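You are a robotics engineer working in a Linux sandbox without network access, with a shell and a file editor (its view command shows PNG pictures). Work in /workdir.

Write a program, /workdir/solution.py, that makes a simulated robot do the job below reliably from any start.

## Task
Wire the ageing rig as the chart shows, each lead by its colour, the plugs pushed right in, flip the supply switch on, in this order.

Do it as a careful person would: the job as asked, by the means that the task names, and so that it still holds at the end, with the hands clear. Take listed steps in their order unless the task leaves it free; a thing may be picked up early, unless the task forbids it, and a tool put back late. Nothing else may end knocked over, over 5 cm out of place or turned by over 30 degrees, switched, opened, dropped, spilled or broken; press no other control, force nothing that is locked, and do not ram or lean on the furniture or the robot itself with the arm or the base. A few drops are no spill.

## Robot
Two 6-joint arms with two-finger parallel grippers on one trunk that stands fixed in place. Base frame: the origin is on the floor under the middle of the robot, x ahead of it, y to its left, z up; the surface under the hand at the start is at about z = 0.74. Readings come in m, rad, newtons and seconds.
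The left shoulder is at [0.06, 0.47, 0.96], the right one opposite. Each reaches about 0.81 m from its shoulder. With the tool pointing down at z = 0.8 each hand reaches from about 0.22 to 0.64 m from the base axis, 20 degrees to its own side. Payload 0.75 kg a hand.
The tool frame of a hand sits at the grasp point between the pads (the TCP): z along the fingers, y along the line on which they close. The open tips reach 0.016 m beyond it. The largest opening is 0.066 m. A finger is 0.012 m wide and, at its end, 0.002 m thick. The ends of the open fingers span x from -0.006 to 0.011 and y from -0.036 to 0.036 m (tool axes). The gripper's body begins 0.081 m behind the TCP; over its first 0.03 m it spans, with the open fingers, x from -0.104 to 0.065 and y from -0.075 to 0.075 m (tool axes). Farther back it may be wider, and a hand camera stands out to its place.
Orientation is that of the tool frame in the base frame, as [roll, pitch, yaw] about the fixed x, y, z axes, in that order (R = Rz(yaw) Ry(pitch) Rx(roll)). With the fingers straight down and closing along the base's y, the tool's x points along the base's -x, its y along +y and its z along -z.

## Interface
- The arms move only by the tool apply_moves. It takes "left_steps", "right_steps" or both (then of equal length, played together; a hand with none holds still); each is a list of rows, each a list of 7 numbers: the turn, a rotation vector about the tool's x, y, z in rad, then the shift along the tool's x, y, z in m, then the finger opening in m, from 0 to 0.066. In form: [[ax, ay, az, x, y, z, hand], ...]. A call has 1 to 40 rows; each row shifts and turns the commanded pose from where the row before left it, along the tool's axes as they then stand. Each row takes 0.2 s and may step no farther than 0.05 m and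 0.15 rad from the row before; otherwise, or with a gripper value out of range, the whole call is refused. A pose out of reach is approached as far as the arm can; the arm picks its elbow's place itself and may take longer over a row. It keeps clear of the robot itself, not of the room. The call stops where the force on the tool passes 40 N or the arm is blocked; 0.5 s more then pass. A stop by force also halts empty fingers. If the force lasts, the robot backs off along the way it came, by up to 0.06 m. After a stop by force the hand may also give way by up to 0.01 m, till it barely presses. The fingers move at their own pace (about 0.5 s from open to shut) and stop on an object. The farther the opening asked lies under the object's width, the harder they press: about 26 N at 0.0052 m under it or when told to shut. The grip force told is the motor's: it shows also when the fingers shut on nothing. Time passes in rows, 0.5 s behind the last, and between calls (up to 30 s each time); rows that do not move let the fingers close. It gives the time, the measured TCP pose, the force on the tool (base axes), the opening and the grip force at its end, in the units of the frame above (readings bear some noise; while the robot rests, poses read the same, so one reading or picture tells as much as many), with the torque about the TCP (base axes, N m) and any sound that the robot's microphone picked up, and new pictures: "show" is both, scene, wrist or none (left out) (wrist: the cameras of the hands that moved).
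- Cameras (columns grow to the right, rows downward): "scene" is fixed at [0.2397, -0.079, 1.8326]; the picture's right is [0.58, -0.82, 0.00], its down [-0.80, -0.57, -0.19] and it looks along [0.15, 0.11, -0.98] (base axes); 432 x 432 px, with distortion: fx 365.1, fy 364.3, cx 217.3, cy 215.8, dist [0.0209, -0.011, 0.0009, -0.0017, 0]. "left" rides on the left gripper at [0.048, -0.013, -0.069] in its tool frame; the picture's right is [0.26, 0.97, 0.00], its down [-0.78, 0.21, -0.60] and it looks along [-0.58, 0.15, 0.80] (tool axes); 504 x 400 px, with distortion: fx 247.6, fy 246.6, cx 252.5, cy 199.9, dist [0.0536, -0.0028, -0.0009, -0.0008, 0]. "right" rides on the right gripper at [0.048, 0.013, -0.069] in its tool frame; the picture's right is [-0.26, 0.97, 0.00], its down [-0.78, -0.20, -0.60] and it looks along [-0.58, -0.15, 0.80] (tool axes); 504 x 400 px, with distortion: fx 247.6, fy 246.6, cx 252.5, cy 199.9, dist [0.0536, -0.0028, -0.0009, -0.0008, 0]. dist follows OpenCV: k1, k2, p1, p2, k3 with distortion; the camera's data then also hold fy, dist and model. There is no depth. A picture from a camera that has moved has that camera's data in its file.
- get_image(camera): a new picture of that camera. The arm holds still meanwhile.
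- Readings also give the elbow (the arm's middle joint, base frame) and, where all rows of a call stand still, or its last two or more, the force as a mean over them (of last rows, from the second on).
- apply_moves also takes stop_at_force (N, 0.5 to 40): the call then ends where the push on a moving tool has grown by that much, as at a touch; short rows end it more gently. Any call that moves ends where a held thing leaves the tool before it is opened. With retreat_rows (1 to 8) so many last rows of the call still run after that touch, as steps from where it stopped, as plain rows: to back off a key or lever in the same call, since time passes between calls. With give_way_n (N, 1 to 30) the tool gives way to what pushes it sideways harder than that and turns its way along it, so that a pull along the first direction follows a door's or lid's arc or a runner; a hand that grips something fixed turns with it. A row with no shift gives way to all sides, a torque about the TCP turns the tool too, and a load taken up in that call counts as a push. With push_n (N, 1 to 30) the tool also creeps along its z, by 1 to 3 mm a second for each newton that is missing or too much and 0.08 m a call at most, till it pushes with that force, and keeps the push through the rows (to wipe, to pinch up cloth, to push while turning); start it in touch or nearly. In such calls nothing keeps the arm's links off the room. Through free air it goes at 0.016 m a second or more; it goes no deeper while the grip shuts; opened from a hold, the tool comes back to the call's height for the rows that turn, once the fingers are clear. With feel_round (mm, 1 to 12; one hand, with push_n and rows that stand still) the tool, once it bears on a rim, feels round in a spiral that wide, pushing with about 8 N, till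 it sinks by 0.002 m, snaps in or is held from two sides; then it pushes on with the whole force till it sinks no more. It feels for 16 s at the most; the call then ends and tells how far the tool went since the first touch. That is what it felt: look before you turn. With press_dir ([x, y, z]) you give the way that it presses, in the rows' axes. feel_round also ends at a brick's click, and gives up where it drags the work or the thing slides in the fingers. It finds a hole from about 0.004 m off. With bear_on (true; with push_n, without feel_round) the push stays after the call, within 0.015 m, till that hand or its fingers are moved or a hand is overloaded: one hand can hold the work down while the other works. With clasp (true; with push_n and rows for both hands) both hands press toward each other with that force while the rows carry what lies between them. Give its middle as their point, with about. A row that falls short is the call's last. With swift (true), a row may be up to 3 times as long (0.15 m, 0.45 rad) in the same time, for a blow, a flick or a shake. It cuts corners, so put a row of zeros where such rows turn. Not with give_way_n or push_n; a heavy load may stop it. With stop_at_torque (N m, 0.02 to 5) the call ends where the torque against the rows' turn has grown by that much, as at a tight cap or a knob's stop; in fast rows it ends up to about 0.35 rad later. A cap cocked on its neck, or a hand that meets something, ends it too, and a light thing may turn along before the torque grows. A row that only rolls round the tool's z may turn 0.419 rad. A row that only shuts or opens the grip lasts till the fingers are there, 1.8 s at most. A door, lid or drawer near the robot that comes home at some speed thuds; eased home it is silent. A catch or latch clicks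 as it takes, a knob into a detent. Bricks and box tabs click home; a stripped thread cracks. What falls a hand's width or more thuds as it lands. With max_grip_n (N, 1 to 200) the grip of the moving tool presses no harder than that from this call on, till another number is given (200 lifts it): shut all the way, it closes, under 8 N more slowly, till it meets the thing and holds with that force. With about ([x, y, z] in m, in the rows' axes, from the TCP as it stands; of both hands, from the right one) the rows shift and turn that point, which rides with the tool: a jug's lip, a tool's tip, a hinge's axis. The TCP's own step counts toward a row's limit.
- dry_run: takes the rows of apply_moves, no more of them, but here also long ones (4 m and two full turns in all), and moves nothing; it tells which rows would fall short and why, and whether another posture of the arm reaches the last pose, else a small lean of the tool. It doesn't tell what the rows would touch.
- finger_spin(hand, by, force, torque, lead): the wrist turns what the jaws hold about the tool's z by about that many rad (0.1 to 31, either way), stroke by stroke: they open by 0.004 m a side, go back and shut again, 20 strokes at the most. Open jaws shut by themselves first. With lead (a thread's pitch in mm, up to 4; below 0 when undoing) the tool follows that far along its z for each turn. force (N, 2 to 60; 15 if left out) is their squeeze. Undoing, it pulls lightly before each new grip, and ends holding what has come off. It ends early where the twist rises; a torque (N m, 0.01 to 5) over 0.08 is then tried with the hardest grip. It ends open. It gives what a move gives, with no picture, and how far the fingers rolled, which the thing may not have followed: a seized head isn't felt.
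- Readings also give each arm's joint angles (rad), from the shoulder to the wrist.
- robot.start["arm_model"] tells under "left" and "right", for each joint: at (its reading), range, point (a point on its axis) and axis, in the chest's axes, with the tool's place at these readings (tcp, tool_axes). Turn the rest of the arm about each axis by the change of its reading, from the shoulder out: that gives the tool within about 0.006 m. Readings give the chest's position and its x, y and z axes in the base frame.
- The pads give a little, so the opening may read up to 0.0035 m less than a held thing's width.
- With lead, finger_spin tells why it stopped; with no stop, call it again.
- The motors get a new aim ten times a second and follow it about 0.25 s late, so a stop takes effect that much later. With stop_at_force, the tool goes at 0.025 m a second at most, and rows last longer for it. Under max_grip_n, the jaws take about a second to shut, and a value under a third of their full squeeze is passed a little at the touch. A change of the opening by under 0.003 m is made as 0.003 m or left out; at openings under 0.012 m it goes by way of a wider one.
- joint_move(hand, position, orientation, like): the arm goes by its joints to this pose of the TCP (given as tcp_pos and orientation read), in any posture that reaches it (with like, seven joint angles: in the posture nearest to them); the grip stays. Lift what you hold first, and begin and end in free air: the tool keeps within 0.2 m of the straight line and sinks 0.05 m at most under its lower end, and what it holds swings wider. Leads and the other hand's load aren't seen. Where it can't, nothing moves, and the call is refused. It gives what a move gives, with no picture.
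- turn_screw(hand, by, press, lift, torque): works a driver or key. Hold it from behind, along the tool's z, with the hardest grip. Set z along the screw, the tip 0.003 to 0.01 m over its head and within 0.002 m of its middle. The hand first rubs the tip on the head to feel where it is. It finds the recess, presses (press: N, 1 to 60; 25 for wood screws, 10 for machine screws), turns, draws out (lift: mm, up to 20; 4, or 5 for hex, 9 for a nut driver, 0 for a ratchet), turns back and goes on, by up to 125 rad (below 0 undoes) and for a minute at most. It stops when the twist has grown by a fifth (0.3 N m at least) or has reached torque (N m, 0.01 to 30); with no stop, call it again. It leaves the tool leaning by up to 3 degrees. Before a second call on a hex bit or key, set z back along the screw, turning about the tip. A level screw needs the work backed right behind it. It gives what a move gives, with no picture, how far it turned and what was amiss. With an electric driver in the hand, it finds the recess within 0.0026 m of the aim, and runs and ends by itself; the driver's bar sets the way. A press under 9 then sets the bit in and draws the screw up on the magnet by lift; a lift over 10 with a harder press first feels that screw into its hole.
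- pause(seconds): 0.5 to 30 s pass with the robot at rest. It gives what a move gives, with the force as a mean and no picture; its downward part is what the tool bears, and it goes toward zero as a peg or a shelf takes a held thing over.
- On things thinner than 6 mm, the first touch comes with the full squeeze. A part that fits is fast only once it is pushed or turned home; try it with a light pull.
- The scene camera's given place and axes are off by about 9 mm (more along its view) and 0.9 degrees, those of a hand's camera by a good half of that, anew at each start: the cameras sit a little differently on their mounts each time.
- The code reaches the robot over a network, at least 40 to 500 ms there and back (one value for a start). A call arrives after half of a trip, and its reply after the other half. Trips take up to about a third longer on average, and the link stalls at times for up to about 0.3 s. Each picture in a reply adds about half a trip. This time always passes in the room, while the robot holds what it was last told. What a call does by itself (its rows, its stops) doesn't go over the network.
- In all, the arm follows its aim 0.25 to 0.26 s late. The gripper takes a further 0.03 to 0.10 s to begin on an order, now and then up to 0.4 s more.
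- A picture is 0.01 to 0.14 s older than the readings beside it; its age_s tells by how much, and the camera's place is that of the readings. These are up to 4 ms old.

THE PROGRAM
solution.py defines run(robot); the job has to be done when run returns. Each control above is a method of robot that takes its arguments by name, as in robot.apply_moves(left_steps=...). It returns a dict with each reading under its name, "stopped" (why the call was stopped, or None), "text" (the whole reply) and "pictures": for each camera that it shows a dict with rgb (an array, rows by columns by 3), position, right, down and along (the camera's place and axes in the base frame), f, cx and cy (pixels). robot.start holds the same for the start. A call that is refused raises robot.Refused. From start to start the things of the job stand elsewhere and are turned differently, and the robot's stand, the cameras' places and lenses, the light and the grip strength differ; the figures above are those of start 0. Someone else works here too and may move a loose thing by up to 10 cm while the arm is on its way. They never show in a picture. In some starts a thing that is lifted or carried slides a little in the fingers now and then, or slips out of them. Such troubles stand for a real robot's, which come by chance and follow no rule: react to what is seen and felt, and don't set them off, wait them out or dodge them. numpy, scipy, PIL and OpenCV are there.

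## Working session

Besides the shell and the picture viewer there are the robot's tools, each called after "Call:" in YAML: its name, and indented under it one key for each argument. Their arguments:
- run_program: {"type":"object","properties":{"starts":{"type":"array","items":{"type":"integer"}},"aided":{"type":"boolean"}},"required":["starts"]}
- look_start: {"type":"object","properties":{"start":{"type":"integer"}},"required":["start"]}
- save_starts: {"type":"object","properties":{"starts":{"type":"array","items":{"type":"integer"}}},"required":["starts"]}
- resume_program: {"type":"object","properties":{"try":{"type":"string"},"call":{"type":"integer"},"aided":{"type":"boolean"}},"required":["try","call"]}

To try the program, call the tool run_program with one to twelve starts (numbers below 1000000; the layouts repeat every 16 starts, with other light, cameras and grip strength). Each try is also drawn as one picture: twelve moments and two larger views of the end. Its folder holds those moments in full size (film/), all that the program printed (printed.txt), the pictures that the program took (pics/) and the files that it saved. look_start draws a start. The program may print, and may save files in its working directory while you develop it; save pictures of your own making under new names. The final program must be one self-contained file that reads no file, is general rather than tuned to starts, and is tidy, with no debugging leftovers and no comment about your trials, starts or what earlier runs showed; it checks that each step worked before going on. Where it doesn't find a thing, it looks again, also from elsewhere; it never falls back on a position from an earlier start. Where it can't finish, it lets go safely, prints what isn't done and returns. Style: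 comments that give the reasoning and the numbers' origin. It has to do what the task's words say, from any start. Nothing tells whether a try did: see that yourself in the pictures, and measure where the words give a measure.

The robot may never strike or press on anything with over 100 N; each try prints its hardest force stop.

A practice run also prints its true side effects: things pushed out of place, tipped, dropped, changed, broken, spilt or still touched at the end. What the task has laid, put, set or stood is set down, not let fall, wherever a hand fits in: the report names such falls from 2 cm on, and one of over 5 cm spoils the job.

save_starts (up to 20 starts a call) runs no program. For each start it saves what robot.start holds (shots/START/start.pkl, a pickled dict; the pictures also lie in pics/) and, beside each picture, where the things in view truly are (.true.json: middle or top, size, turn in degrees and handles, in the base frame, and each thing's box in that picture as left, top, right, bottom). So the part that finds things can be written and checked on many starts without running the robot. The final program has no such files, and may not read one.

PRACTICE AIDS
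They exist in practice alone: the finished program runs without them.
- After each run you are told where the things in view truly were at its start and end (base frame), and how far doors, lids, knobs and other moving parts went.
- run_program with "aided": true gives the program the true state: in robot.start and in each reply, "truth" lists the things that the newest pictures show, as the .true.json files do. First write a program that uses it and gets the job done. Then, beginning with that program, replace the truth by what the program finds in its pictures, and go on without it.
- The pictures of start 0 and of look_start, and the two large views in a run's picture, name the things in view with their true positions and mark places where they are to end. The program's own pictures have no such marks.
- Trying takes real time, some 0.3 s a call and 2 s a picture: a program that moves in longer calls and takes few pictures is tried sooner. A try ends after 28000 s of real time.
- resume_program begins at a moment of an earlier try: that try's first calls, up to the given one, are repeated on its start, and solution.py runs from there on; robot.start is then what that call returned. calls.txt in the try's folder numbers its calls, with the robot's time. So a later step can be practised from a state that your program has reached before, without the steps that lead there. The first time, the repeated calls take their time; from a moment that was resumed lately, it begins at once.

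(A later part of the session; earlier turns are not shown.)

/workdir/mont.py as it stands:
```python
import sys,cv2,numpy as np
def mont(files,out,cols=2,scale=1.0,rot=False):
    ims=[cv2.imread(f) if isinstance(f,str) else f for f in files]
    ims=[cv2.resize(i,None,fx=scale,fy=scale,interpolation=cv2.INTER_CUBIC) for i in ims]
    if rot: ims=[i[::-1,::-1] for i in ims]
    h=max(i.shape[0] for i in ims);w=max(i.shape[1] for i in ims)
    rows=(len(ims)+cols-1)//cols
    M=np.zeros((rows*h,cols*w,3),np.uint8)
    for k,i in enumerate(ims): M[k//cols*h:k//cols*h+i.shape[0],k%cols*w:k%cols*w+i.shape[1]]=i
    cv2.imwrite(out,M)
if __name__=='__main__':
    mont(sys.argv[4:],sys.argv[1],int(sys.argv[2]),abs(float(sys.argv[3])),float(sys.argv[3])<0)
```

View /workdir/v/a.png

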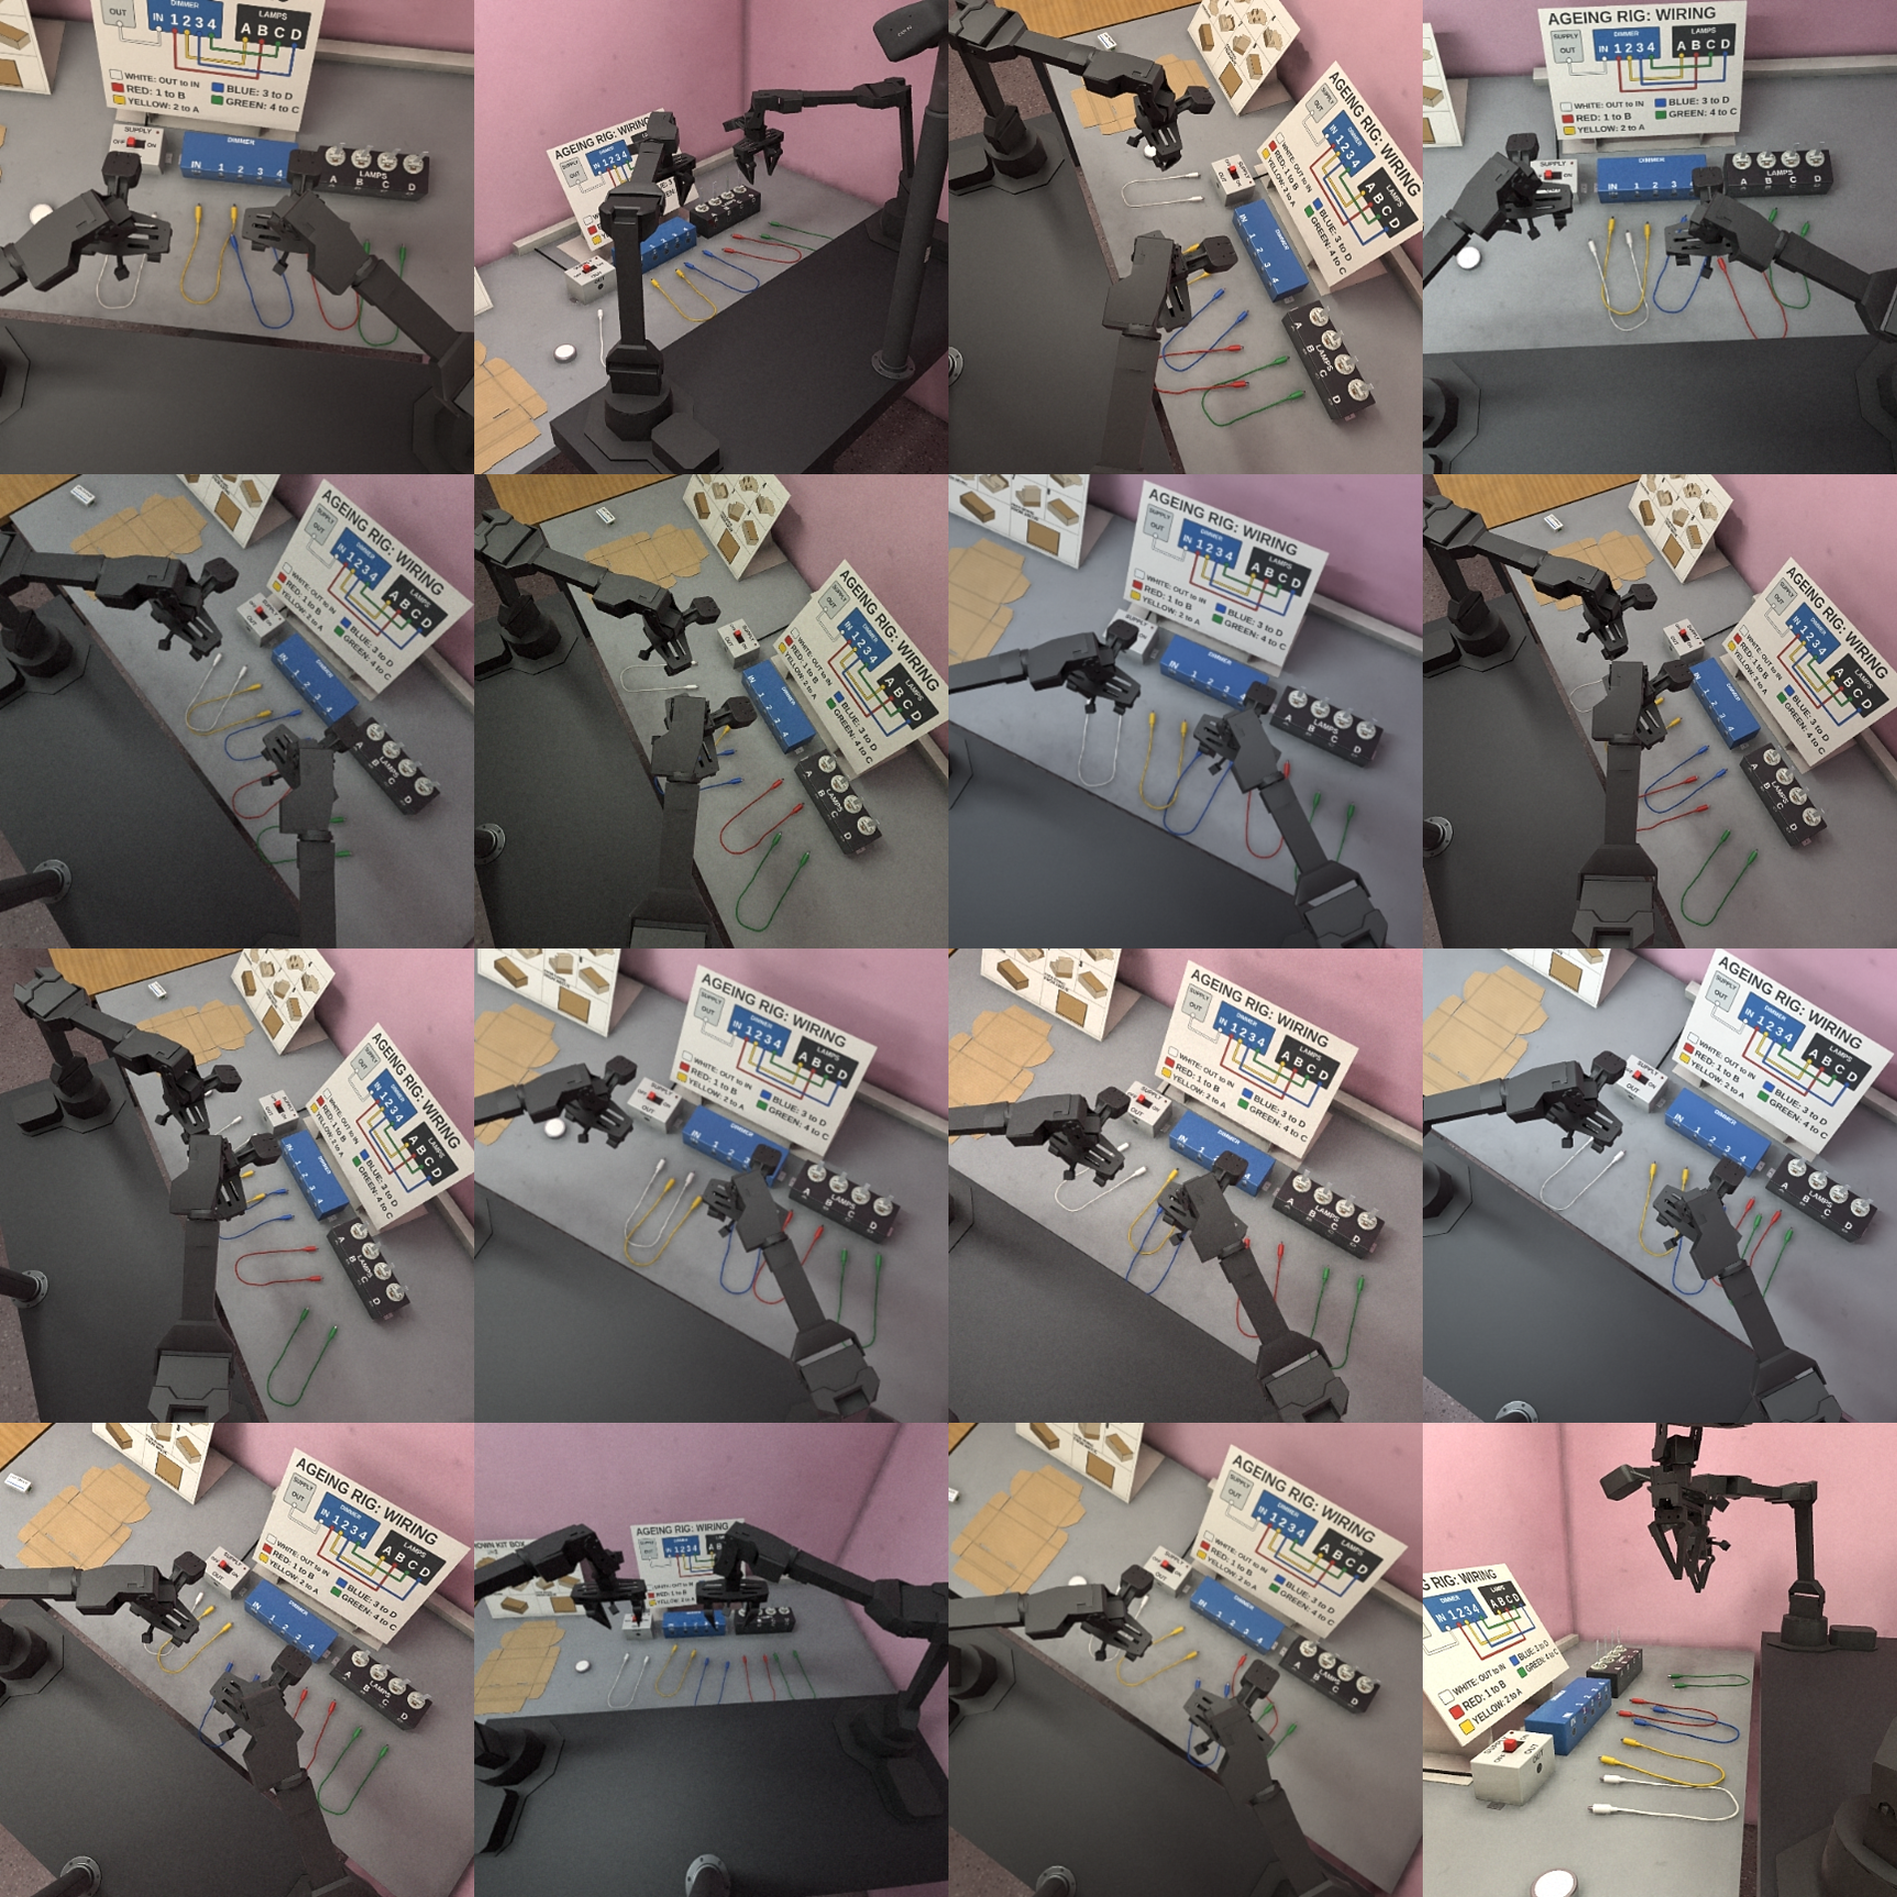

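```bash
cd /workdir; cat > base.py <<'E'
import numpy as np, cv2, pickle, time
from scipy.spatial.transform import Rotation as Rot
np.set_printoptions(precision=4, suppress=True, linewidth=160)
DOWN=np.diag([-1.,1,-1])
def rot(ax,a): return Rot.from_euler(ax,a,degrees=True).as_matrix()
def toolR(yaw=0,tilt=0,roll=0):
    return rot('z',yaw)@rot('x',roll)@rot('y',-tilt)@DOWN
LOG=[]
class Arm:
    def __init__(s,robot,side):
        s.robot,s.side=robot,side
        s.r=robot.start
        s.p,s.R=s.pose(); s.g=robot.start[side+'_gripper_width']
    def pose(s):
        return np.array(s.r[s.side+'_tcp_pos']),Rot.from_euler('xyz',s.r[s.side+'_orientation']).as_matrix()
    def rows(s,p,R,g,step=0.04,astep=0.12):
        p=np.array(p,float)
        rv=Rot.from_matrix(s.R.T@R).as_rotvec()
        n=max(1,int(np.ceil(max(np.linalg.norm(p-s.p)/step,np.linalg.norm(rv)/astep))))
        d=(p-s.p)/n; out=[]; Rc=s.R
        for i in range(n):
            out.append([*map(float,rv/n),*map(float,Rc.T@d),float(g)]); Rc=Rc@Rot.from_rotvec(rv/n).as_matrix()
        s.p,s.R,s.g=p,R,g
        return out
    def go(s,p=None,R=None,g=None,step=0.04,still=0,tag='',**kw):
        rows=s.rows(s.p if p is None else p,s.R if R is None else R,s.g if g is None else g,step)
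        rows+=[[0,0,0,0,0,0,float(s.g)]]*still
        s.r=s.robot.apply_moves(**{s.side+'_steps':rows},**kw)
        pm,Rm=s.pose()
        print(len(LOG),tag,s.side,'t',s.r['clock'],'cmd',s.p,'err',(pm-s.p)*1000,np.degrees(Rot.from_matrix(Rm@s.R.T).as_rotvec()).round(2),'F',s.r[s.side+'_ft_force'],'w',s.r[s.side+'_gripper_width'],s.r['stopped'])
        LOG.append(dict(s.r,cmd=(s.p,s.R),side=s.side,tag=tag))
        return s.r
def dump(): pickle.dump(LOG,open('log.pkl','wb'))
E
cat > e1.py <<'E'
def run(robot):
    L,R=Arm(robot,'left'),Arm(robot,'right')
    t=time.time()
    for k in range(3): L.go()
    print(L.r['text'])
    print(L.r.get('truth'))
    R.go([0.33,-0.25,0.95],toolR(0,10),show='both')
    L.go([0.33,0.25,0.95],toolR(0,10),show='both')
    print(L.r.get('truth'))
    for A,ys in ((L,(0.24,0.11,0.05)),(R,(-0.33,-0.22,-0.17,-0.05))):
        for y in ys:
            A.go([0.45,y,0.82],toolR(0,25),show='wrist')
            A.go([0.50,y,0.79],toolR(0,25),show='wrist')
            A.go(still=3)
        A.go([0.33,0.3*np.sign(ys[0]),0.95],toolR(0,10))
    print(time.time()-t)
    dump()
E
cat base.py e1.py > solution.py
```

```text
(no output)
```

Call:
run_program:
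  starts: [19]
  aided: true

```text
start 19: the program ran to its end; ended at 37 s after 28 calls; force stops 0; side effects: none; picture: runs/002_start19/film.png
truly, at the start (base frame, m): white lead middle [0.291, 0.227, 0.743]; white plug middle [0.406, 0.28, 0.746], turned -81.0 degrees; white plug middle [0.418, 0.202, 0.746], turned -84.0 degrees; red lead middle [0.353, -0.087, 0.743]; red plug middle [0.478, -0.057, 0.746], turned -95.0 degrees; red plug middle [0.472, -0.137, 0.746], turned -95.0 degrees; yellow lead middle [0.317, 0.137, 0.744]; yellow plug middle [0.445, 0.146, 0.746], turned -101.0 degrees; yellow plug middle [0.427, 0.07, 0.746], turned -105.0 degrees; blue lead middle [0.301, -0.03, 0.744]; blue plug middle [0.432, -0.021, 0.746], turned -103.0 degrees; blue plug middle [0.408, -0.098, 0.746], turned -103.0 degrees; green lead middle [0.289, -0.347, 0.743]; green plug middle [0.39, -0.268, 0.746], turned -70.0 degrees; green plug middle [0.417, -0.343, 0.746], turned -70.0 degrees; supply switch middle [0.574, 0.248, 0.818], slid to 0.0 (shut 0.0, open 0.016)
truly, at the end (base frame, m): white lead middle [0.291, 0.227, 0.743]; white plug middle [0.406, 0.28, 0.746], turned -81.0 degrees; white plug middle [0.418, 0.202, 0.746], turned -84.0 degrees; red lead middle [0.353, -0.087, 0.743]; red plug middle [0.478, -0.057, 0.746], turned -95.0 degrees; red plug middle [0.472, -0.137, 0.746], turned -95.0 degrees; yellow lead middle [0.317, 0.137, 0.744]; yellow plug middle [0.445, 0.146, 0.746], turned -101.0 degrees; yellow plug middle [0.427, 0.07, 0.746], turned -105.0 degrees; blue lead middle [0.301, -0.03, 0.744]; blue plug middle [0.432, -0.021, 0.746], turned -103.0 degrees; blue plug middle [0.408, -0.098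, 0.746], turned -103.0 degrees; green lead middle [0.289, -0.347, 0.743]; green plug middle [0.39, -0.268, 0.746], turned -70.0 degrees; green plug middle [0.417, -0.343, 0.746], turned -70.0 degrees; supply switch middle [0.574, 0.248, 0.818], slid to 0.0 (shut 0.0, open 0.016)
truly, parts that move: supply switch slides from 0 (shut) to 16 (open) mm: 0 at the start, 0 to 0 on the way, 0 at the end
w 0.066 None
6  left t 8.1 cmd [0.5  0.24 0.79] err [-2.8  0.4  0.9] [-0.02  0.48 -0.22] F [-6.8, 4.6, 3.3] w 0.066 None
7  left t 9.5 cmd [0.5  0.24 0.79] err [-1.9 -0.4  1.1] [-0.08  0.42 -0.24] F [-6.9, 4.1, 3.8] w 0.066 None
8  left t 10.9 cmd [0.45 0.11 0.82] err [-3.2 -0.4  0.6] [-0.02 -0.1  -0.39] F [-7.6, 8.5, 2.6] w 0.066 None
9  left t 11.9 cmd [0.5  0.11 0.79] err [-2.4  1.1  1. ] [0.02 0.02 0.22] F [-8.9, 8.9, 3.4] w 0.066 None
10  left t 13.4 cmd [0.5  0.11 0.79] err [-2.   0.7  0.7] [-0.08  0.02  0.17] F [-8.2, 8.6, 3.0] w 0.066 None
11  left t 14.6 cmd [0.45 0.05 0.82] err [-1.4  0.2 -4. ] [ 0.45  0.19 -0.28] F [-5.2, 8.1, 0.3] w 0.066 None
12  left t 15.6 cmd [0.5  0.05 0.79] err [0.4 1.8 2.4] [0.08 0.02 0.24] F [-11.0, 12.7, 2.1] w 0.066 None
13  left t 17.1 cmd [0.5  0.05 0.79] err [0.4 1.2 2. ] [-0.03  0.02  0.19] F [-8.7, 11.3, 2.7] w 0.066 None
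14  left t 19.4 cmd [0.33 0.3  0.95] err [ 2.5 -1.9 -2.6] [-0.32  0.03 -0.15] F [6.6, -5.5, -0.5] w 0.066 None
15  right t 21.1 cmd [ 0.45 -0.33  0.82] err [2.3 2.7 2.8] [ 0.65  0.02 -0.3 ] F [-0.6, 0.2, 4.5] w 0.066 None
16  right t 22.1 cmd [ 0.5  -0.33  0.79] err [-3.   1.7 -1.4] [ 0.29  0.42 -0.3 ] F [-7.5, -2.6, 3.9] w 0.066 None
17  right t 23.6 cmd [ 0.5  -0.33  0.79] err [-2.   1.7 -1.6] [ 0.34  0.42 -0.22] F [-7.2, -1.2, 3.6] w 0.066 None
18  right t 25.0 cmd [ 0.45 -0.22  0.82] err [-3.5 -1.9 -8.2] [-0.56  1.11  0.13] F [0.7, -0.8, -7.2] w 0.066 None
19  right t 26.0 cmd [ 0.5  -0.22  0.79] err [-3.  -0.5  3.6] [-0.03  0.31 -0.39] F [-7.7, -5.1, 3.3] w 0.066 None
20  right t 27.4 cmd [ 0.5  -0.22  0.79] err [-2.4  0.2  3.5] [ 0.08  0.31 -0.34] F [-6.4, -4.7, 3.7] w 0.066 None
21  right t 28.4 cmd [ 0.45 -0.17  0.82] err [-2.   0.3 -7.8] [-0.29  0.71  0.07] F [7.3, 7.9, -6.2] w 0.066 None
22  right t 29.4 cmd [ 0.5  -0.17  0.79] err [-3.7 -0.7  2.1] [-0.08  0.31 -0.42] F [-6.5, -6.5, 2.5] w 0.066 None
23  right t 30.9 cmd [ 0.5  -0.17  0.79] err [-3.1  0.3  2.3] [-0.03  0.19 -0.39] F [-7.3, -5.8, 3.2] w 0.066 None
24  right t 32.2 cmd [ 0.45 -0.05  0.82] err [-3.5 -0.8  1.1] [-0.08  0.02  0.22] F [-8.3, -11.0, 1.9] w 0.066 None
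25  right t 33.3 cmd [ 0.5  -0.05  0.79] err [-1.5 -1.2  2.4] [-0.02  0.08 -0.39] F [-9.7, -10.8, 2.8] w 0.066 None
26  right t 34.7 cmd [ 0.5  -0.05  0.79] err [-1.3 -0.8  2.1] [-0.02  0.08 -0.39] F [-9.3, -11.5, 1.9] w 0.066 None
27  right t 37.1 cmd [ 0.33 -0.3   0.95] err [ 0.9  2.1 -3.3] [ 0.2  -0.2  -0.28] F [6.4, 5.8, -0.7] w 0.066 None
61.779698848724365
```

```bash
cd /workdir; ls runs/002_start19 runs/002_start19/pics; head -c 2500 runs/002_start19/printed.txt; echo; head -12 runs/002_start19/calls.txt | cut -c1-200
```

```text
runs/002_start19:
calls.txt
film
film.png
log.pkl
pics
printed.txt
solution.py

runs/002_start19/pics:
000_left.json
000_left.png
000_right.json
000_right.png
000_scene.json
000_scene.png
004_right.json
004_right.png
004_scene.json
004_scene.png
005_left.json
005_left.png
005_scene.json
005_scene.png
006_left.json
006_left.png
007_left.json
007_left.png
009_left.json
009_left.png
011_left.json
011_left.png
013_left.json
013_left.png
014_left.json
014_left.png
018_right.json
018_right.png
019_right.json
019_right.png
022_right.json
022_right.png
023_right.json
023_right.png
026_right.json
026_right.png
027_right.json
027_right.png
029_right.json
029_right.png
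030_right.json
030_right.png
0  left t 0.8 cmd [0.302  0.1831 1.1034] err [0. 0. 0.] [0. 0. 0.] F [0.3, -0.1, 1.2] w 0.066 None
1  left t 1.6 cmd [0.302  0.1831 1.1034] err [0. 0. 0.] [0. 0. 0.] F [0.3, -0.4, 0.9] w 0.066 None
2  left t 2.3 cmd [0.302  0.1831 1.1034] err [0. 0. 0.] [0. 0. 0.] F [1.2, -0.3, 1.5] w 0.066 None
clock: 2.3
left_tcp_pos: [0.302, 0.1831, 1.1034]
left_orientation: [3.131, -0.009, 3.14]
left_ft_force: [1.2, -0.3, 1.5]
left_mean force: [0.46, -0.57, 1.41]
left_ft_torque: [0.13, 0.15, 0.0]
left_gripper_width: 0.066
left_gripper_force: 0.0
left_joint angles: [0.869, 0.075, 0.0, 1.335, 0.002, 1.747, 0.866]
left_elbow: [0.1128, 0.4071, 1.2548]
right_tcp_pos: [0.3264, -0.1338, 1.0432]
right_orientation: [-3.129, -0.009, -3.136]
right_ft_force: [-1.5, -2.4, -3.1]
right_mean force: [-2.01, -2.78, -2.16]
right_ft_torque: [0.27, -0.06, -0.02]
right_gripper_width: 0.066
right_gripper_force: 0.2
right_joint angles: [0.901, 0.251, 0.0, 1.297, 0.0, 1.611, 0.895]
right_elbow: [0.142, -0.366, 1.2361]
left joints allow a turn about the tool's z of: [3.84, -2.094]
chest position: [0.0, -0.0, 0.9599]
chest axes: [[1.0, 0.0, 0.0], [0.0, 1.0, 0.0], [0.0, 0.0, 1.0]]
[{'name': 'white lead', 'centre': [0.291, 0.227, 0.743], 'corners': [[0.397, 0.2, 0.746], [0.386, 0.276, 0.746], [0.213, 0.247, 0.742], [0.225, 0.187, 0.742]], 'top_z': 0.746}, {'name': 'white plug', 'centre': [0.406, 0.28, 0.746], 'size': [0.013, 0.013, 0.046], 'yaw': -81.0, 'tilt': 90, 'foot_top_z': [0.74, 0.753]}, {'name': 'white plug', 'centre': [0.418, 0.202, 0.746], 'size': [0.013, 0.013, 0.046], 'yaw': -84.0, 'tilt': 90, 'foot_top_z': [0.74, 0.753]}, {'name': 'red lead', 'centre': [0.353, -0.087, 0.743], 'corners': [[0.458, -0.056, 0.746], [0.279, -0.056, 0.742], [0.276, -0.105, 0.742], [0.451, -0.136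, 0.746]], 'top_z': 0.746}, {'name': 'red plug', 'centre': [0.478, -0.057, 0.746], 'size': [0.013, 0.013, 0.046], 'yaw': -95.0, 'tilt': 90, 'foot_top_z': [0.74, 0.753]}, {'name': 'red plug', 'centre': [0.472, -0.137, 0.746], 'size': [0.013, 0.013, 0.046], 'yaw': -95.0, 'tilt': 90, 'foot_top_z': [0.74, 0.753]}, {'name': 'yellow lead', 'centre': [0.317, 0.137, 0.744], 'corners': [[0.424, 0.15, 0.746], [0.253, 0.18, 0.746], [0.239, 0.127, 0.742], [0.407, 0.076, 0.746]], 'top_z': 0.746}, {'name': 'yellow plug', 'centre': [0.445, 0.146, 0.746], 'size': [0.013, 0.013, 0.046], 'yaw': -101.0, 'tilt': 90, 'foot_top_z': [0.739, 0.754]}, {'name': 'yellow plug', 'centre': [0.427, 0.07, 0.746], 'size': [0.013, 0.013, 0.046], 'yaw
1 0.8 s apply_moves
2 1.6 s apply_moves
3 2.3 s apply_moves
4 3.7 s apply_moves
5 5.4 s apply_moves
6 7.1 s apply_moves
7 8.1 s apply_moves
8 9.5 s apply_moves
9 10.9 s apply_moves
10 11.9 s apply_moves
11 13.4 s apply_moves
12 14.6 s apply_moves
```

```bash
cd /workdir; python3 mont.py v/a.png 3 -1.3 runs/002_start19/pics/{006_left,007_left,009_left,014_left,018_right,019_right,022_right,027_right,029_right}.png
```

```text
(no output)
```

View /workdir/v/a.png

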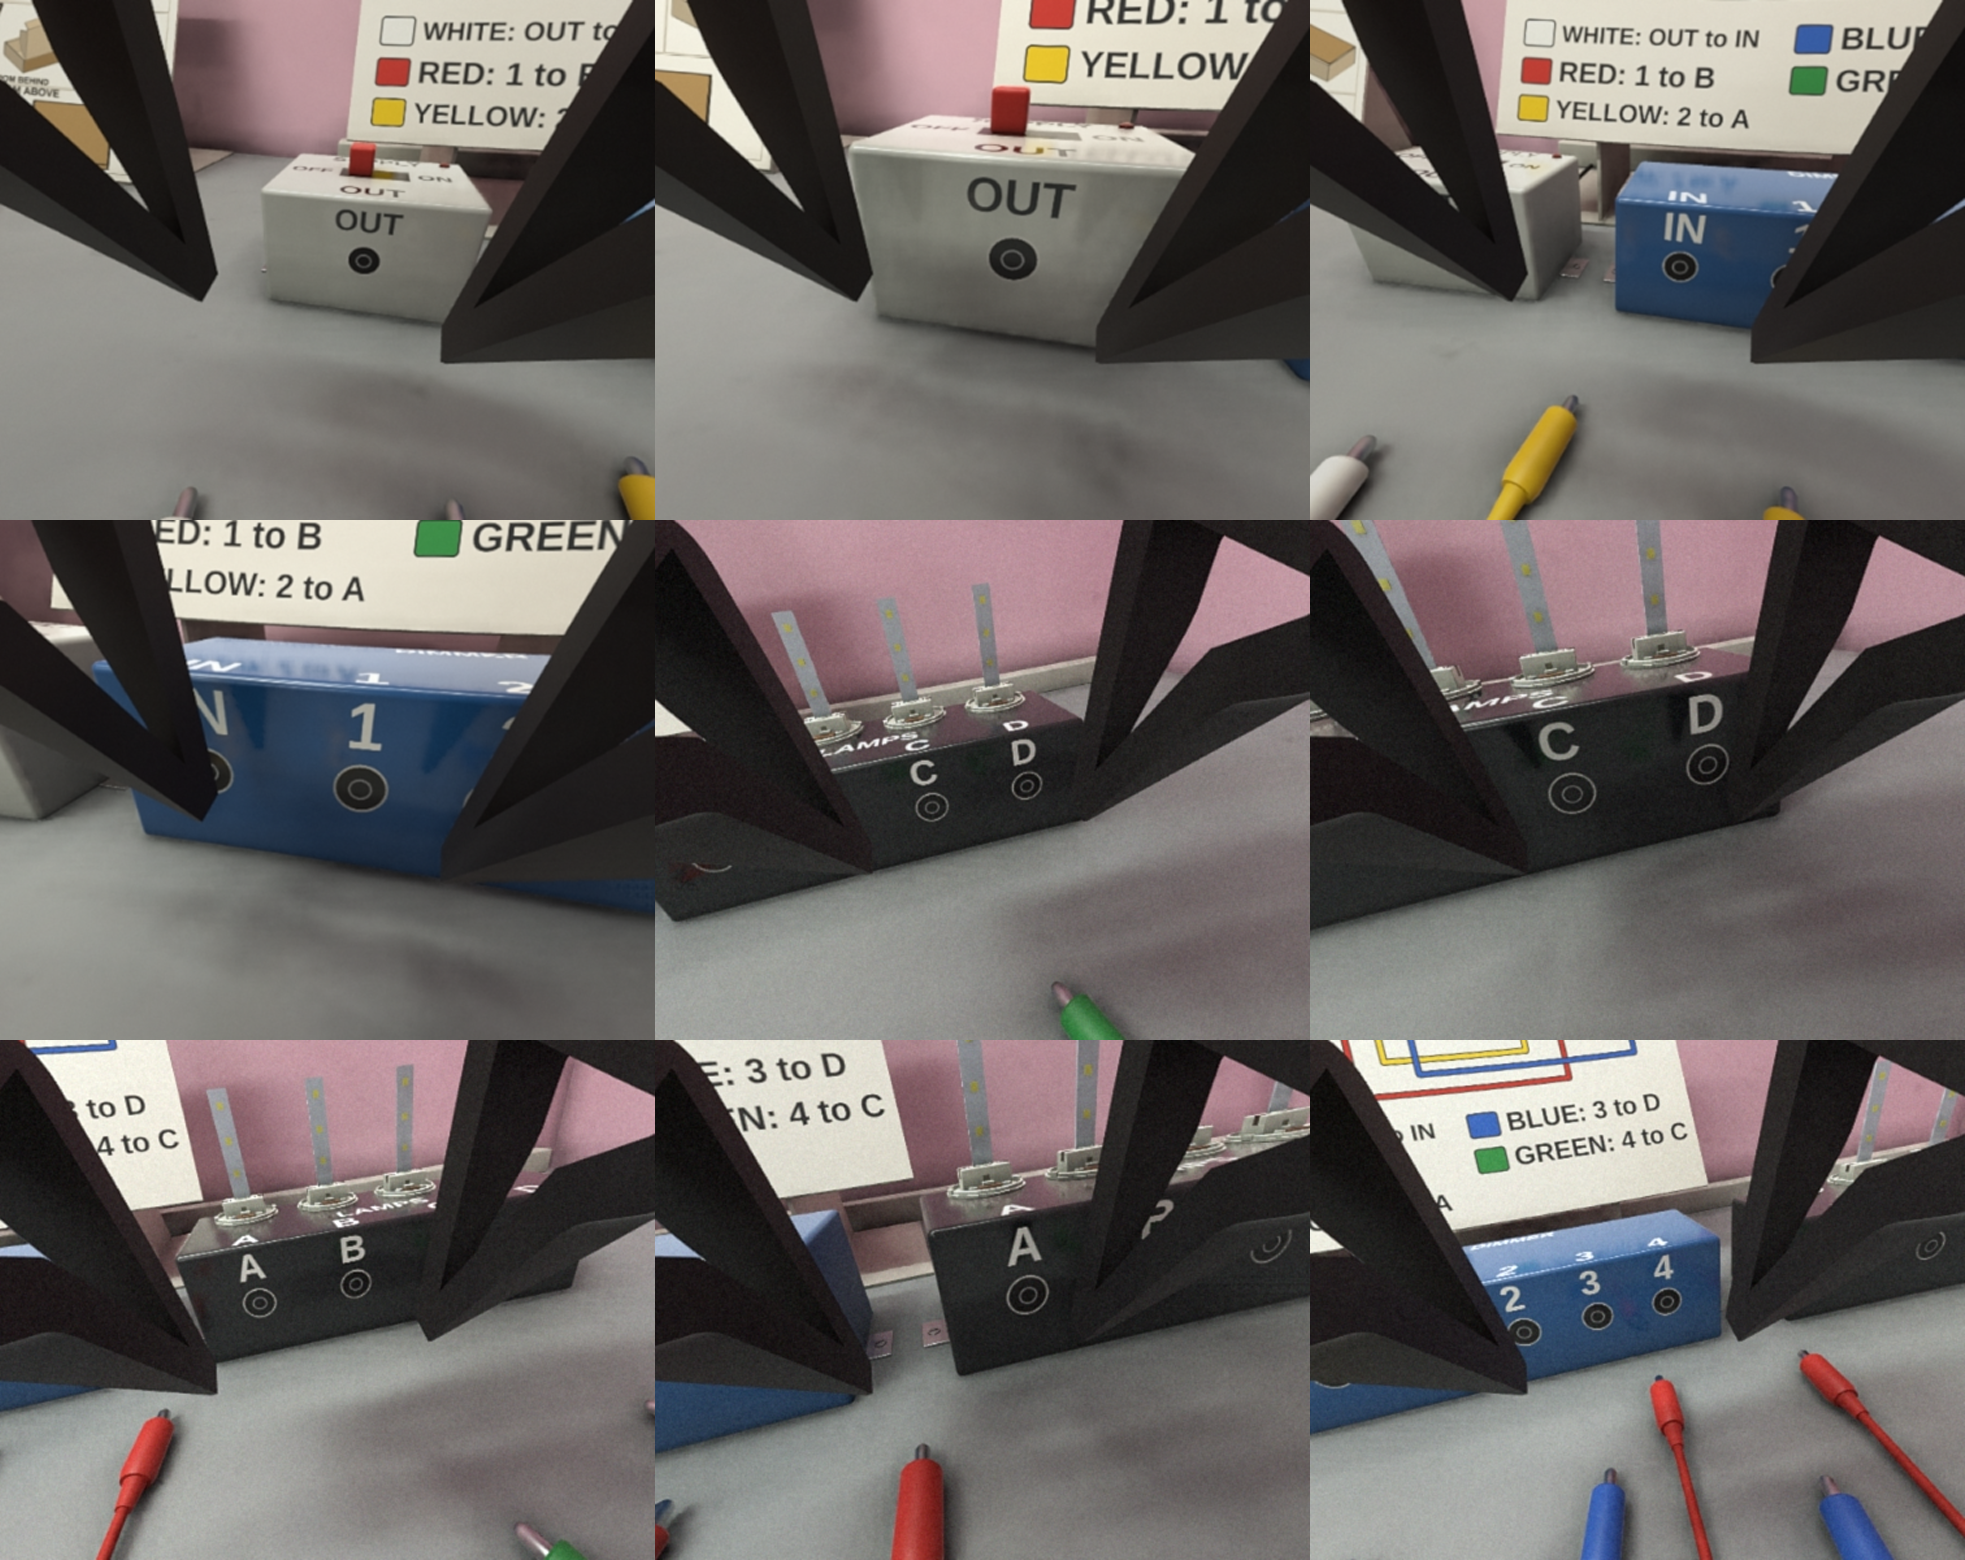

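```bash
cd /workdir; python3 - <<'E'
import cv2
from mont import mont
d='runs/002_start19/pics/'
def crop(n,x,y,r=40):
    im=cv2.imread(d+n+'.png')[::-1,::-1]
    x=int(x/1.3)%504;y=int(y/1.3)%400
    return cv2.resize(cv2.getRectSubPix(im.copy(),(2*r,2*r),(x,y)),(480,480),interpolation=cv2.INTER_CUBIC)
mont([crop('007_left',1012,258,30),crop('014_left',360,790,30),crop('019_right',1572,792,30),crop('009_left',1540,455,55),crop('022_right',145,1470,55),crop('029_right',1835,1380,40)],'v/a.png',3)
E
```

```text
(no output)
```

View /workdir/v/a.png

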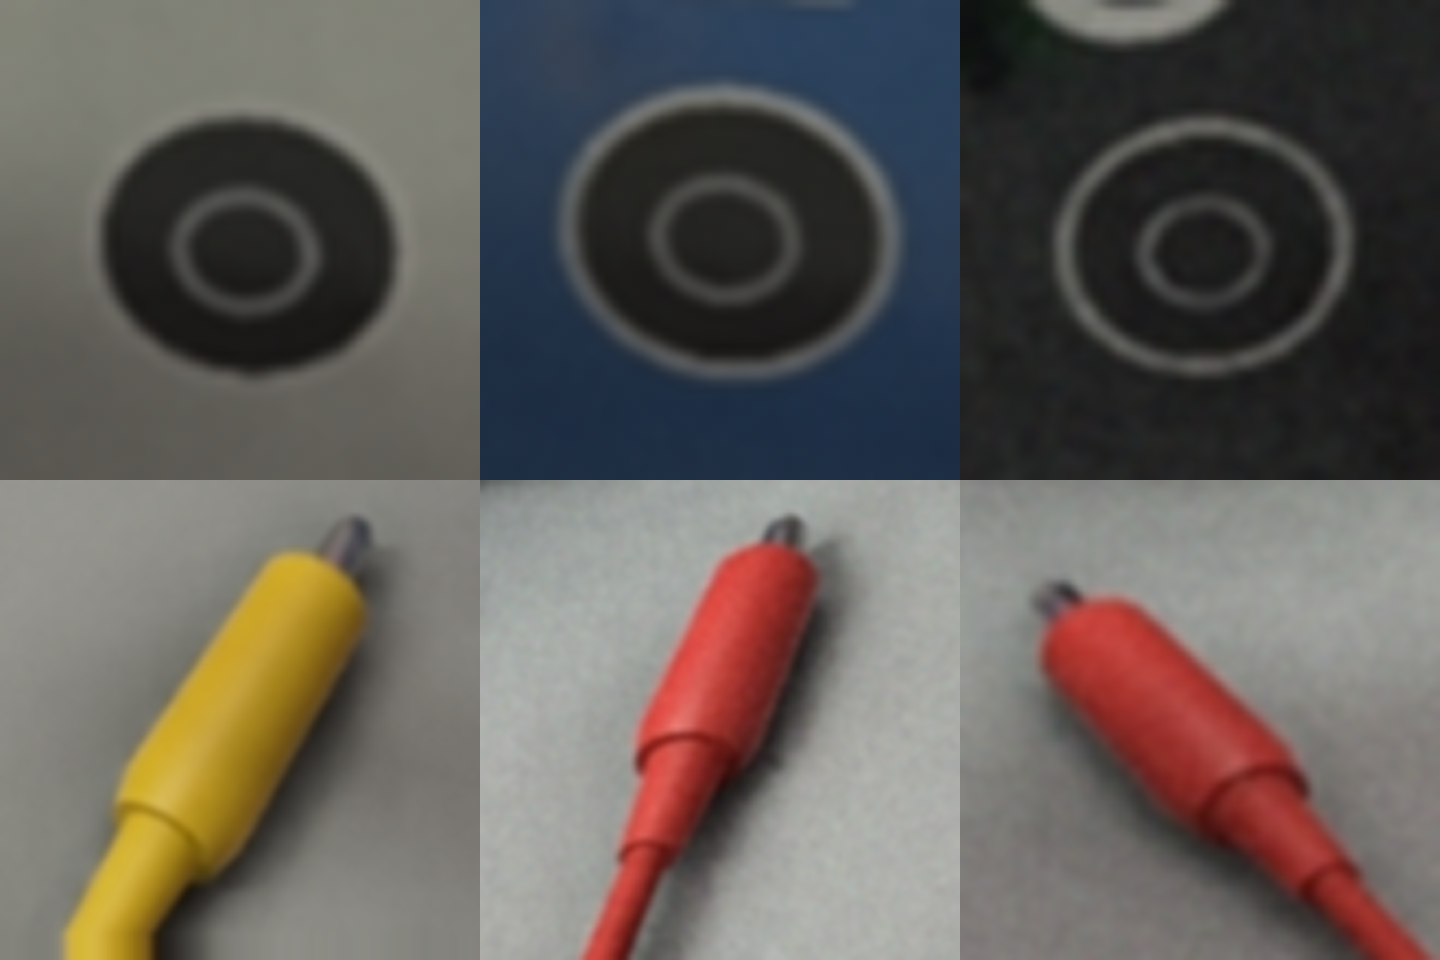

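```bash
cd /workdir; cat > geo.py <<'E'
import numpy as np, cv2, json, pickle
from scipy.spatial.transform import Rotation as Rot
from scipy.optimize import least_squares
np.set_printoptions(precision=4, suppress=True, linewidth=160)
class Cam:
    def __init__(s,d):
        s.p=np.array(d['position'],float); R=np.column_stack([d['right'],d['down'],d['along']])
        u,_,vt=np.linalg.svd(R); s.R=u@vt
        s.K=np.array([[d['f'],0,d['cx']],[0,d.get('fy',d['f']),d['cy']],[0,0,1.]]); s.D=np.array(d.get('dist',[0]*5),float); s.rgb=d.get('rgb')
    def proj(s,P,R=None,p=None):
        R=s.R if R is None else R; p=s.p if p is None else p
        Q=(np.asarray(P,float)-p)@R
        x,y=Q[...,0]/Q[...,2],Q[...,1]/Q[...,2]
        k1,k2,p1,p2,k3=s.D; r=x*x+y*y; g=1+r*(k1+r*(k2+r*k3))
        return np.stack([s.K[0,0]*(x*g+2*p1*x*y+p2*(r+2*x*x))+s.K[0,2],s.K[1,1]*(y*g+p1*(r+2*y*y)+2*p2*x*y)+s.K[1,2]],-1)
    def ray(s,uv):
        q=cv2.undistortPoints(np.asarray(uv,float).reshape(-1,1,2),s.K,s.D).reshape(-1,2)
        v=np.c_[q,np.ones(len(q))]@s.R.T
        return v/np.linalg.norm(v,axis=1)[:,None]
    def warp(s,o,a,b,w,h):
        P=np.array(o)+np.arange(w)[None,:,None]*np.array(a)+np.arange(h)[:,None,None]*np.array(b)
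        return cv2.remap(s.rgb,s.proj(P).astype(np.float32),None,cv2.INTER_CUBIC)
E
python3 - <<'E'
from geo import *
for side in ['left','right']:
  for s in range(20):
    st=pickle.load(open(f'shots/{s}/start.pkl','rb'))
    c=Cam(st['pictures'][side]); T=[t for t in json.load(open(f'shots/{s}/pics/000_{side}.true.json'))['things'] if 'box' in t and 'lead' not in t['name'] and min(t['box'])>0 and t['box'][2]<503]
    P=np.array([t['centre'] for t in T]); U=np.array([np.reshape(t['box'],(2,2)).mean(0) for t in T])
    tcp=np.array(st[side+'_tcp_pos']); Rt=Rot.from_euler('xyz',st[side+'_orientation']).as_matrix()
    def f(x):
        E=Rot.from_rotvec(x[:3]).as_matrix()
        return np.r_[(c.proj(P,E@c.R,tcp+E@(c.p-tcp)+x[3:])-U).ravel(),x[3:]/0.02]
    r=least_squares(f,np.zeros(6))
    print(side,s,len(T),np.degrees(r.x[:3]).round(1),(r.x[3:]*1000).round(1),np.sqrt(np.mean(r.fun**2)).round(2),Rt.T@(c.p-tcp),Rt.T@c.R[:,2],c.K[[0,1,0,1],[0,1,2,2]],c.D[:2],c.rgb.shape[:2])
acc=[];acc2=[]
for s in range(20):
    st=pickle.load(open(f'shots/{s}/start.pkl','rb'))
    c=Cam(st['pictures']['scene']); T=[t for t in json.load(open(f'shots/{s}/pics/000_scene.true.json'))['things'] if 'box' in t and 'lead' not in t['name'] and min(t['box'])>0]
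    P=np.array([t['centre'] for t in T]); U=np.array([np.reshape(t['box'],(2,2)).mean(0) for t in T])
    print(s,(c.proj(P)-U).mean(0),c.rgb.shape)
E
```

```text
left 0 8 [ 0.9 -0.7  1.7] [-2.   2.1 -7.6] 0.26 [ 0.0473 -0.0137 -0.069 ] [-0.5775  0.1522  0.8021] [247.6 246.6 252.5 199.9] [ 0.0536 -0.0028] (400, 504)
left 1 8 [-2.6 -0.3  2.1] [-4.9  1.4  6.1] 0.85 [ 0.0472 -0.0114 -0.0692] [-0.5774  0.1532  0.8019] [247.6 246.6 252.5 199.9] [ 0.0536 -0.0028] (400, 504)
left 2 9 [-2.9 -1.7  2.1] [-13.8 -10.5 -13.8] 2.0 [ 0.0487 -0.0117 -0.0694] [-0.5773  0.1537  0.8019] [247.6 246.6 252.5 199.9] [ 0.0536 -0.0028] (400, 504)
left 3 8 [ 1.3  1.6 -3.6] [4.6 8.  2.6] 1.57 [ 0.0488 -0.0126 -0.0694] [-0.5772  0.1529  0.8021] [247.6 246.6 252.5 199.9] [ 0.0536 -0.0028] (400, 504)
left 4 7 [-2.7 -1.6 -0.4] [-17.    5.7  -3. ] 1.64 [ 0.0496 -0.0124 -0.0693] [-0.5787  0.1523  0.8012] [247.6 246.6 252.5 199.9] [ 0.0536 -0.0028] (400, 504)
left 5 8 [-0.6 -0.5 -1.3] [-5.4  2.  -1.4] 1.09 [ 0.0476 -0.0133 -0.0693] [-0.5757  0.1518  0.8034] [247.6 246.6 252.5 199.9] [ 0.0536 -0.0028] (400, 504)
left 6 6 [ 0.3 -2.   3.2] [-2.3 -6.3 -4.9] 0.38 [ 0.0479 -0.0137 -0.0693] [-0.5749  0.1526  0.8039] [247.6 246.6 252.5 199.9] [ 0.0536 -0.0028] (400, 504)
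left 7 6 [-3.1  0.4  0.7] [-2.5 -4.4 -6.2] 0.28 [ 0.0469 -0.0138 -0.0695] [-0.5767  0.1533  0.8024] [247.6 246.6 252.5 199.9] [ 0.0536 -0.0028] (400, 504)
left 8 8 [ 1.4 -1.6  7.1] [ 1.1 -6.9  3.2] 0.26 [ 0.0476 -0.0115 -0.0693] [-0.5788  0.1514  0.8013] [247.6 246.6 252.5 199.9] [ 0.0536 -0.0028] (400, 504)
left 9 6 [ 2.6 -3.   1.5] [ 8.6  5.5 -8.6] 0.35 [ 0.0487 -0.0131 -0.0692] [-0.5757  0.1534  0.8031] [247.6 246.6 252.5 199.9] [ 0.0536 -0.0028] (400, 504)
left 10 8 [-2.4  2.6 -1.4] [-4.8 -0.9  3.9] 0.36 [ 0.0493 -0.0122 -0.0689] [-0.5763  0.1537  0.8027] [247.6 246.6 252.5 199.9] [ 0.0536 -0.0028] (400, 504)
left 11 6 [ 2.8 -3.8 -1.1] [-1.   2.9  3. ] 0.37 [ 0.0473 -0.0136 -0.0696] [-0.5754  0.1524  0.8036] [247.6 246.6 252.5 199.9] [ 0.0536 -0.0028] (400, 504)
left 12 7 [-1.   0.7  2.8] [-1.6  3.3 -6. ] 0.8 [ 0.0476 -0.0114 -0.0691] [-0.576   0.1525  0.8031] [247.6 246.6 252.5 199.9] [ 0.0536 -0.0028] (400, 504)
left 13 6 [-1.4  0.  -4.2] [-0.4 -1.3 -5.8] 0.22 [ 0.0462 -0.013  -0.0692] [-0.5769  0.152   0.8026] [247.6 246.6 252.5 199.9] [ 0.0536 -0.0028] (400, 504)
left 14 6 [1.3 0.5 0.4] [  7.4  -8.  -10.5] 1.03 [ 0.0466 -0.0129 -0.0694] [-0.5778  0.1527  0.8017] [247.6 246.6 252.5 199.9] [ 0.0536 -0.0028] (400, 504)
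left 15 8 [-2.   2.5  1. ] [-7.6  4.1 -9.7] 0.33 [ 0.0491 -0.0123 -0.069 ] [-0.5765  0.1539  0.8025] [247.6 246.6 252.5 199.9] [ 0.0536 -0.0028] (400, 504)
left 16 7 [1.1 0.4 2.5] [10.1  5.8 -1.7] 0.35 [ 0.0493 -0.0132 -0.0693] [-0.5769  0.1513  0.8027] [247.6 246.6 252.5 199.9] [ 0.0536 -0.0028] (400, 504)
left 17 7 [-4.  -4.7  1. ] [-22.   16.6 -15.1] 2.1 [ 0.0466 -0.0125 -0.0691] [-0.5787  0.1512  0.8014] [247.6 246.6 252.5 199.9] [ 0.0536 -0.0028] (400, 504)
left 18 9 [-3.2  1.6  1.3] [-12.2  -8.4  -1.9] 0.32 [ 0.0472 -0.012  -0.0694] [-0.5772  0.1543  0.8019] [247.6 246.6 252.5 199.9] [ 0.0536 -0.0028] (400, 504)
left 19 7 [ 1.2  1.8 -4.5] [10.5  7.1 -4.5] 1.96 [ 0.0476 -0.0105 -0.0691] [-0.5771  0.1521  0.8024] [247.6 246.6 252.5 199.9] [ 0.0536 -0.0028] (400, 504)
right 0 8 [2.8 0.4 1. ] [-2.9  2.5 -7.6] 0.96 [ 0.0476  0.0127 -0.0687] [-0.5772 -0.1531  0.8021] [247.6 246.6 252.5 199.9] [ 0.0536 -0.0028] (400, 504)
right 1 8 [ 0.3 -0.4 -2.4] [1.8 7.2 4.1] 0.19 [ 0.0478  0.0128 -0.0685] [-0.578  -0.1526  0.8016] [247.6 246.6 252.5 199.9] [ 0.0536 -0.0028] (400, 504)
right 2 8 [-5.2 -2.  -2.6] [-0.3  1.8  1.8] 0.58 [ 0.0482  0.0128 -0.0686] [-0.5767 -0.1523  0.8026] [247.6 246.6 252.5 199.9] [ 0.0536 -0.0028] (400, 504)
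right 3 8 [ 0.9 -1.6  0.5] [-0.7  6.9  5.3] 0.23 [ 0.0483  0.0124 -0.0689] [-0.5764 -0.1527  0.8027] [247.6 246.6 252.5 199.9] [ 0.0536 -0.0028] (400, 504)
right 4 8 [-2.5  1.8 -3.1] [9.8 1.2 1.8] 0.3 [ 0.0481  0.0125 -0.0686] [-0.5781 -0.1539  0.8013] [247.6 246.6 252.5 199.9] [ 0.0536 -0.0028] (400, 504)
right 5 7 [-0.4  2.4 -1.4] [19.9 -7.  -7.7] 1.26 [ 0.0474  0.0125 -0.0685] [-0.5765 -0.152   0.8029] [247.6 246.6 252.5 199.9] [ 0.0536 -0.0028] (400, 504)
right 6 9 [ 2.2 -0.2 -2.1] [ 6.3 13.4  9.1] 1.46 [ 0.0477  0.0123 -0.0686] [-0.5752 -0.1536  0.8035] [247.6 246.6 252.5 199.9] [ 0.0536 -0.0028] (400, 504)
right 7 9 [-0.7 -0.6  1. ] [ 0.7 -2.8 -9.4] 1.44 [ 0.0473  0.0125 -0.0686] [-0.5763 -0.1518  0.803 ] [247.6 246.6 252.5 199.9] [ 0.0536 -0.0028] (400, 504)
right 8 8 [ 4.   0.9 -1.4] [-1.2  9.6  7.3] 0.33 [ 0.0475  0.0132 -0.0687] [-0.5771 -0.1547  0.8019] [247.6 246.6 252.5 199.9] [ 0.0536 -0.0028] (400, 504)
right 9 7 [ 0.5  2.8 -5.3] [ 2.5  0.7 -2.9] 0.3 [ 0.048   0.0125 -0.0689] [-0.5758 -0.1518  0.8034] [247.6 246.6 252.5 199.9] [ 0.0536 -0.0028] (400, 504)
right 10 8 [ 0.2 -1.  -1.2] [-3.8 -6.4 -6. ] 0.77 [ 0.0483  0.0125 -0.0688] [-0.5769 -0.1522  0.8025] [247.6 246.6 252.5 199.9] [ 0.0536 -0.0028] (400, 504)
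right 11 10 [-0.4  0.6  5. ] [ 0.2  7.  -2.9] 0.23 [ 0.0476  0.0124 -0.0687] [-0.5764 -0.1529  0.8028] [247.6 246.6 252.5 199.9] [ 0.0536 -0.0028] (400, 504)
right 12 9 [ 0.4 -4.1 -0.1] [ 3.4 11.2 -3.4] 0.32 [ 0.0477  0.0132 -0.0687] [-0.5753 -0.1533  0.8035] [247.6 246.6 252.5 199.9] [ 0.0536 -0.0028] (400, 504)
right 13 10 [0.7 0.4 4.7] [-1.  -5.   6.3] 1.41 [ 0.0475  0.0129 -0.0684] [-0.5768 -0.1532  0.8024] [247.6 246.6 252.5 199.9] [ 0.0536 -0.0028] (400, 504)
right 14 7 [-1.5 -6.2 -0.5] [-25.5  -0.2 -28.8] 1.32 [ 0.0474  0.0128 -0.0688] [-0.5775 -0.1533  0.8019] [247.6 246.6 252.5 199.9] [ 0.0536 -0.0028] (400, 504)
right 15 8 [ 0.2  1.3 -1.5] [ 0.7  6.2 -1.5] 0.25 [ 0.0482  0.0124 -0.0686] [-0.576  -0.1521  0.8031] [247.6 246.6 252.5 199.9] [ 0.0536 -0.0028] (400, 504)
right 16 8 [ 2.3 -3.   1.8] [-28.3   3.5 -14.3] 1.86 [ 0.0481  0.0126 -0.0685] [-0.5759 -0.1542  0.8029] [247.6 246.6 252.5 199.9] [ 0.0536 -0.0028] (400, 504)
right 17 7 [ 0.9 -2.6 -1.9] [ -5.4   1.7 -13.4] 1.11 [ 0.0476  0.0128 -0.0689] [-0.5788 -0.1536  0.8009] [247.6 246.6 252.5 199.9] [ 0.0536 -0.0028] (400, 504)
right 18 8 [-4.1 -0.7 -2.3] [ 9.6  0.3 -4.7] 0.3 [ 0.0475  0.013  -0.0691] [-0.5781 -0.1513  0.8018] [247.6 246.6 252.5 199.9] [ 0.0536 -0.0028] (400, 504)
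right 19 8 [ 1.4 -2.2  0.5] [-2.1  1.5  4.4] 0.3 [ 0.0481  0.0129 -0.0683] [-0.5778 -0.1527  0.8017] [247.6 246.6 252.5 199.9] [ 0.0536 -0.0028] (400, 504)
0 [ 4.3788 -2.9481] (432, 432, 3)
1 [-4.9752  5.071 ] (432, 432, 3)
2 [ 0.7156 -2.6527] (432, 432, 3)
3 [1.4071 0.9726] (432, 432, 3)
4 [0.8579 6.3838] (432, 432, 3)
5 [2.8722 9.5346] (432, 432, 3)
6 [ 0.2445 -2.3457] (432, 432, 3)
7 [-0.4862  3.2125] (432, 432, 3)
8 [-1.8558 10.6992] (432, 432, 3)
9 [1.2617 0.1267] (432, 432, 3)
10 [ 0.6688 -7.5992] (432, 432, 3)
11 [-0.2468  3.83  ] (432, 432, 3)
12 [-4.5579  1.4114] (432, 432, 3)
13 [4.5408 0.3565] (432, 432, 3)
14 [-0.4251  2.3311] (432, 432, 3)
15 [ 1.6092 10.8579] (432, 432, 3)
16 [-0.9411  1.6047] (432, 432, 3)
17 [3.7384 1.6505] (432, 432, 3)
18 [1.4523 0.1776] (432, 432, 3)
19 [0.8648 3.1309] (432, 432, 3)
```

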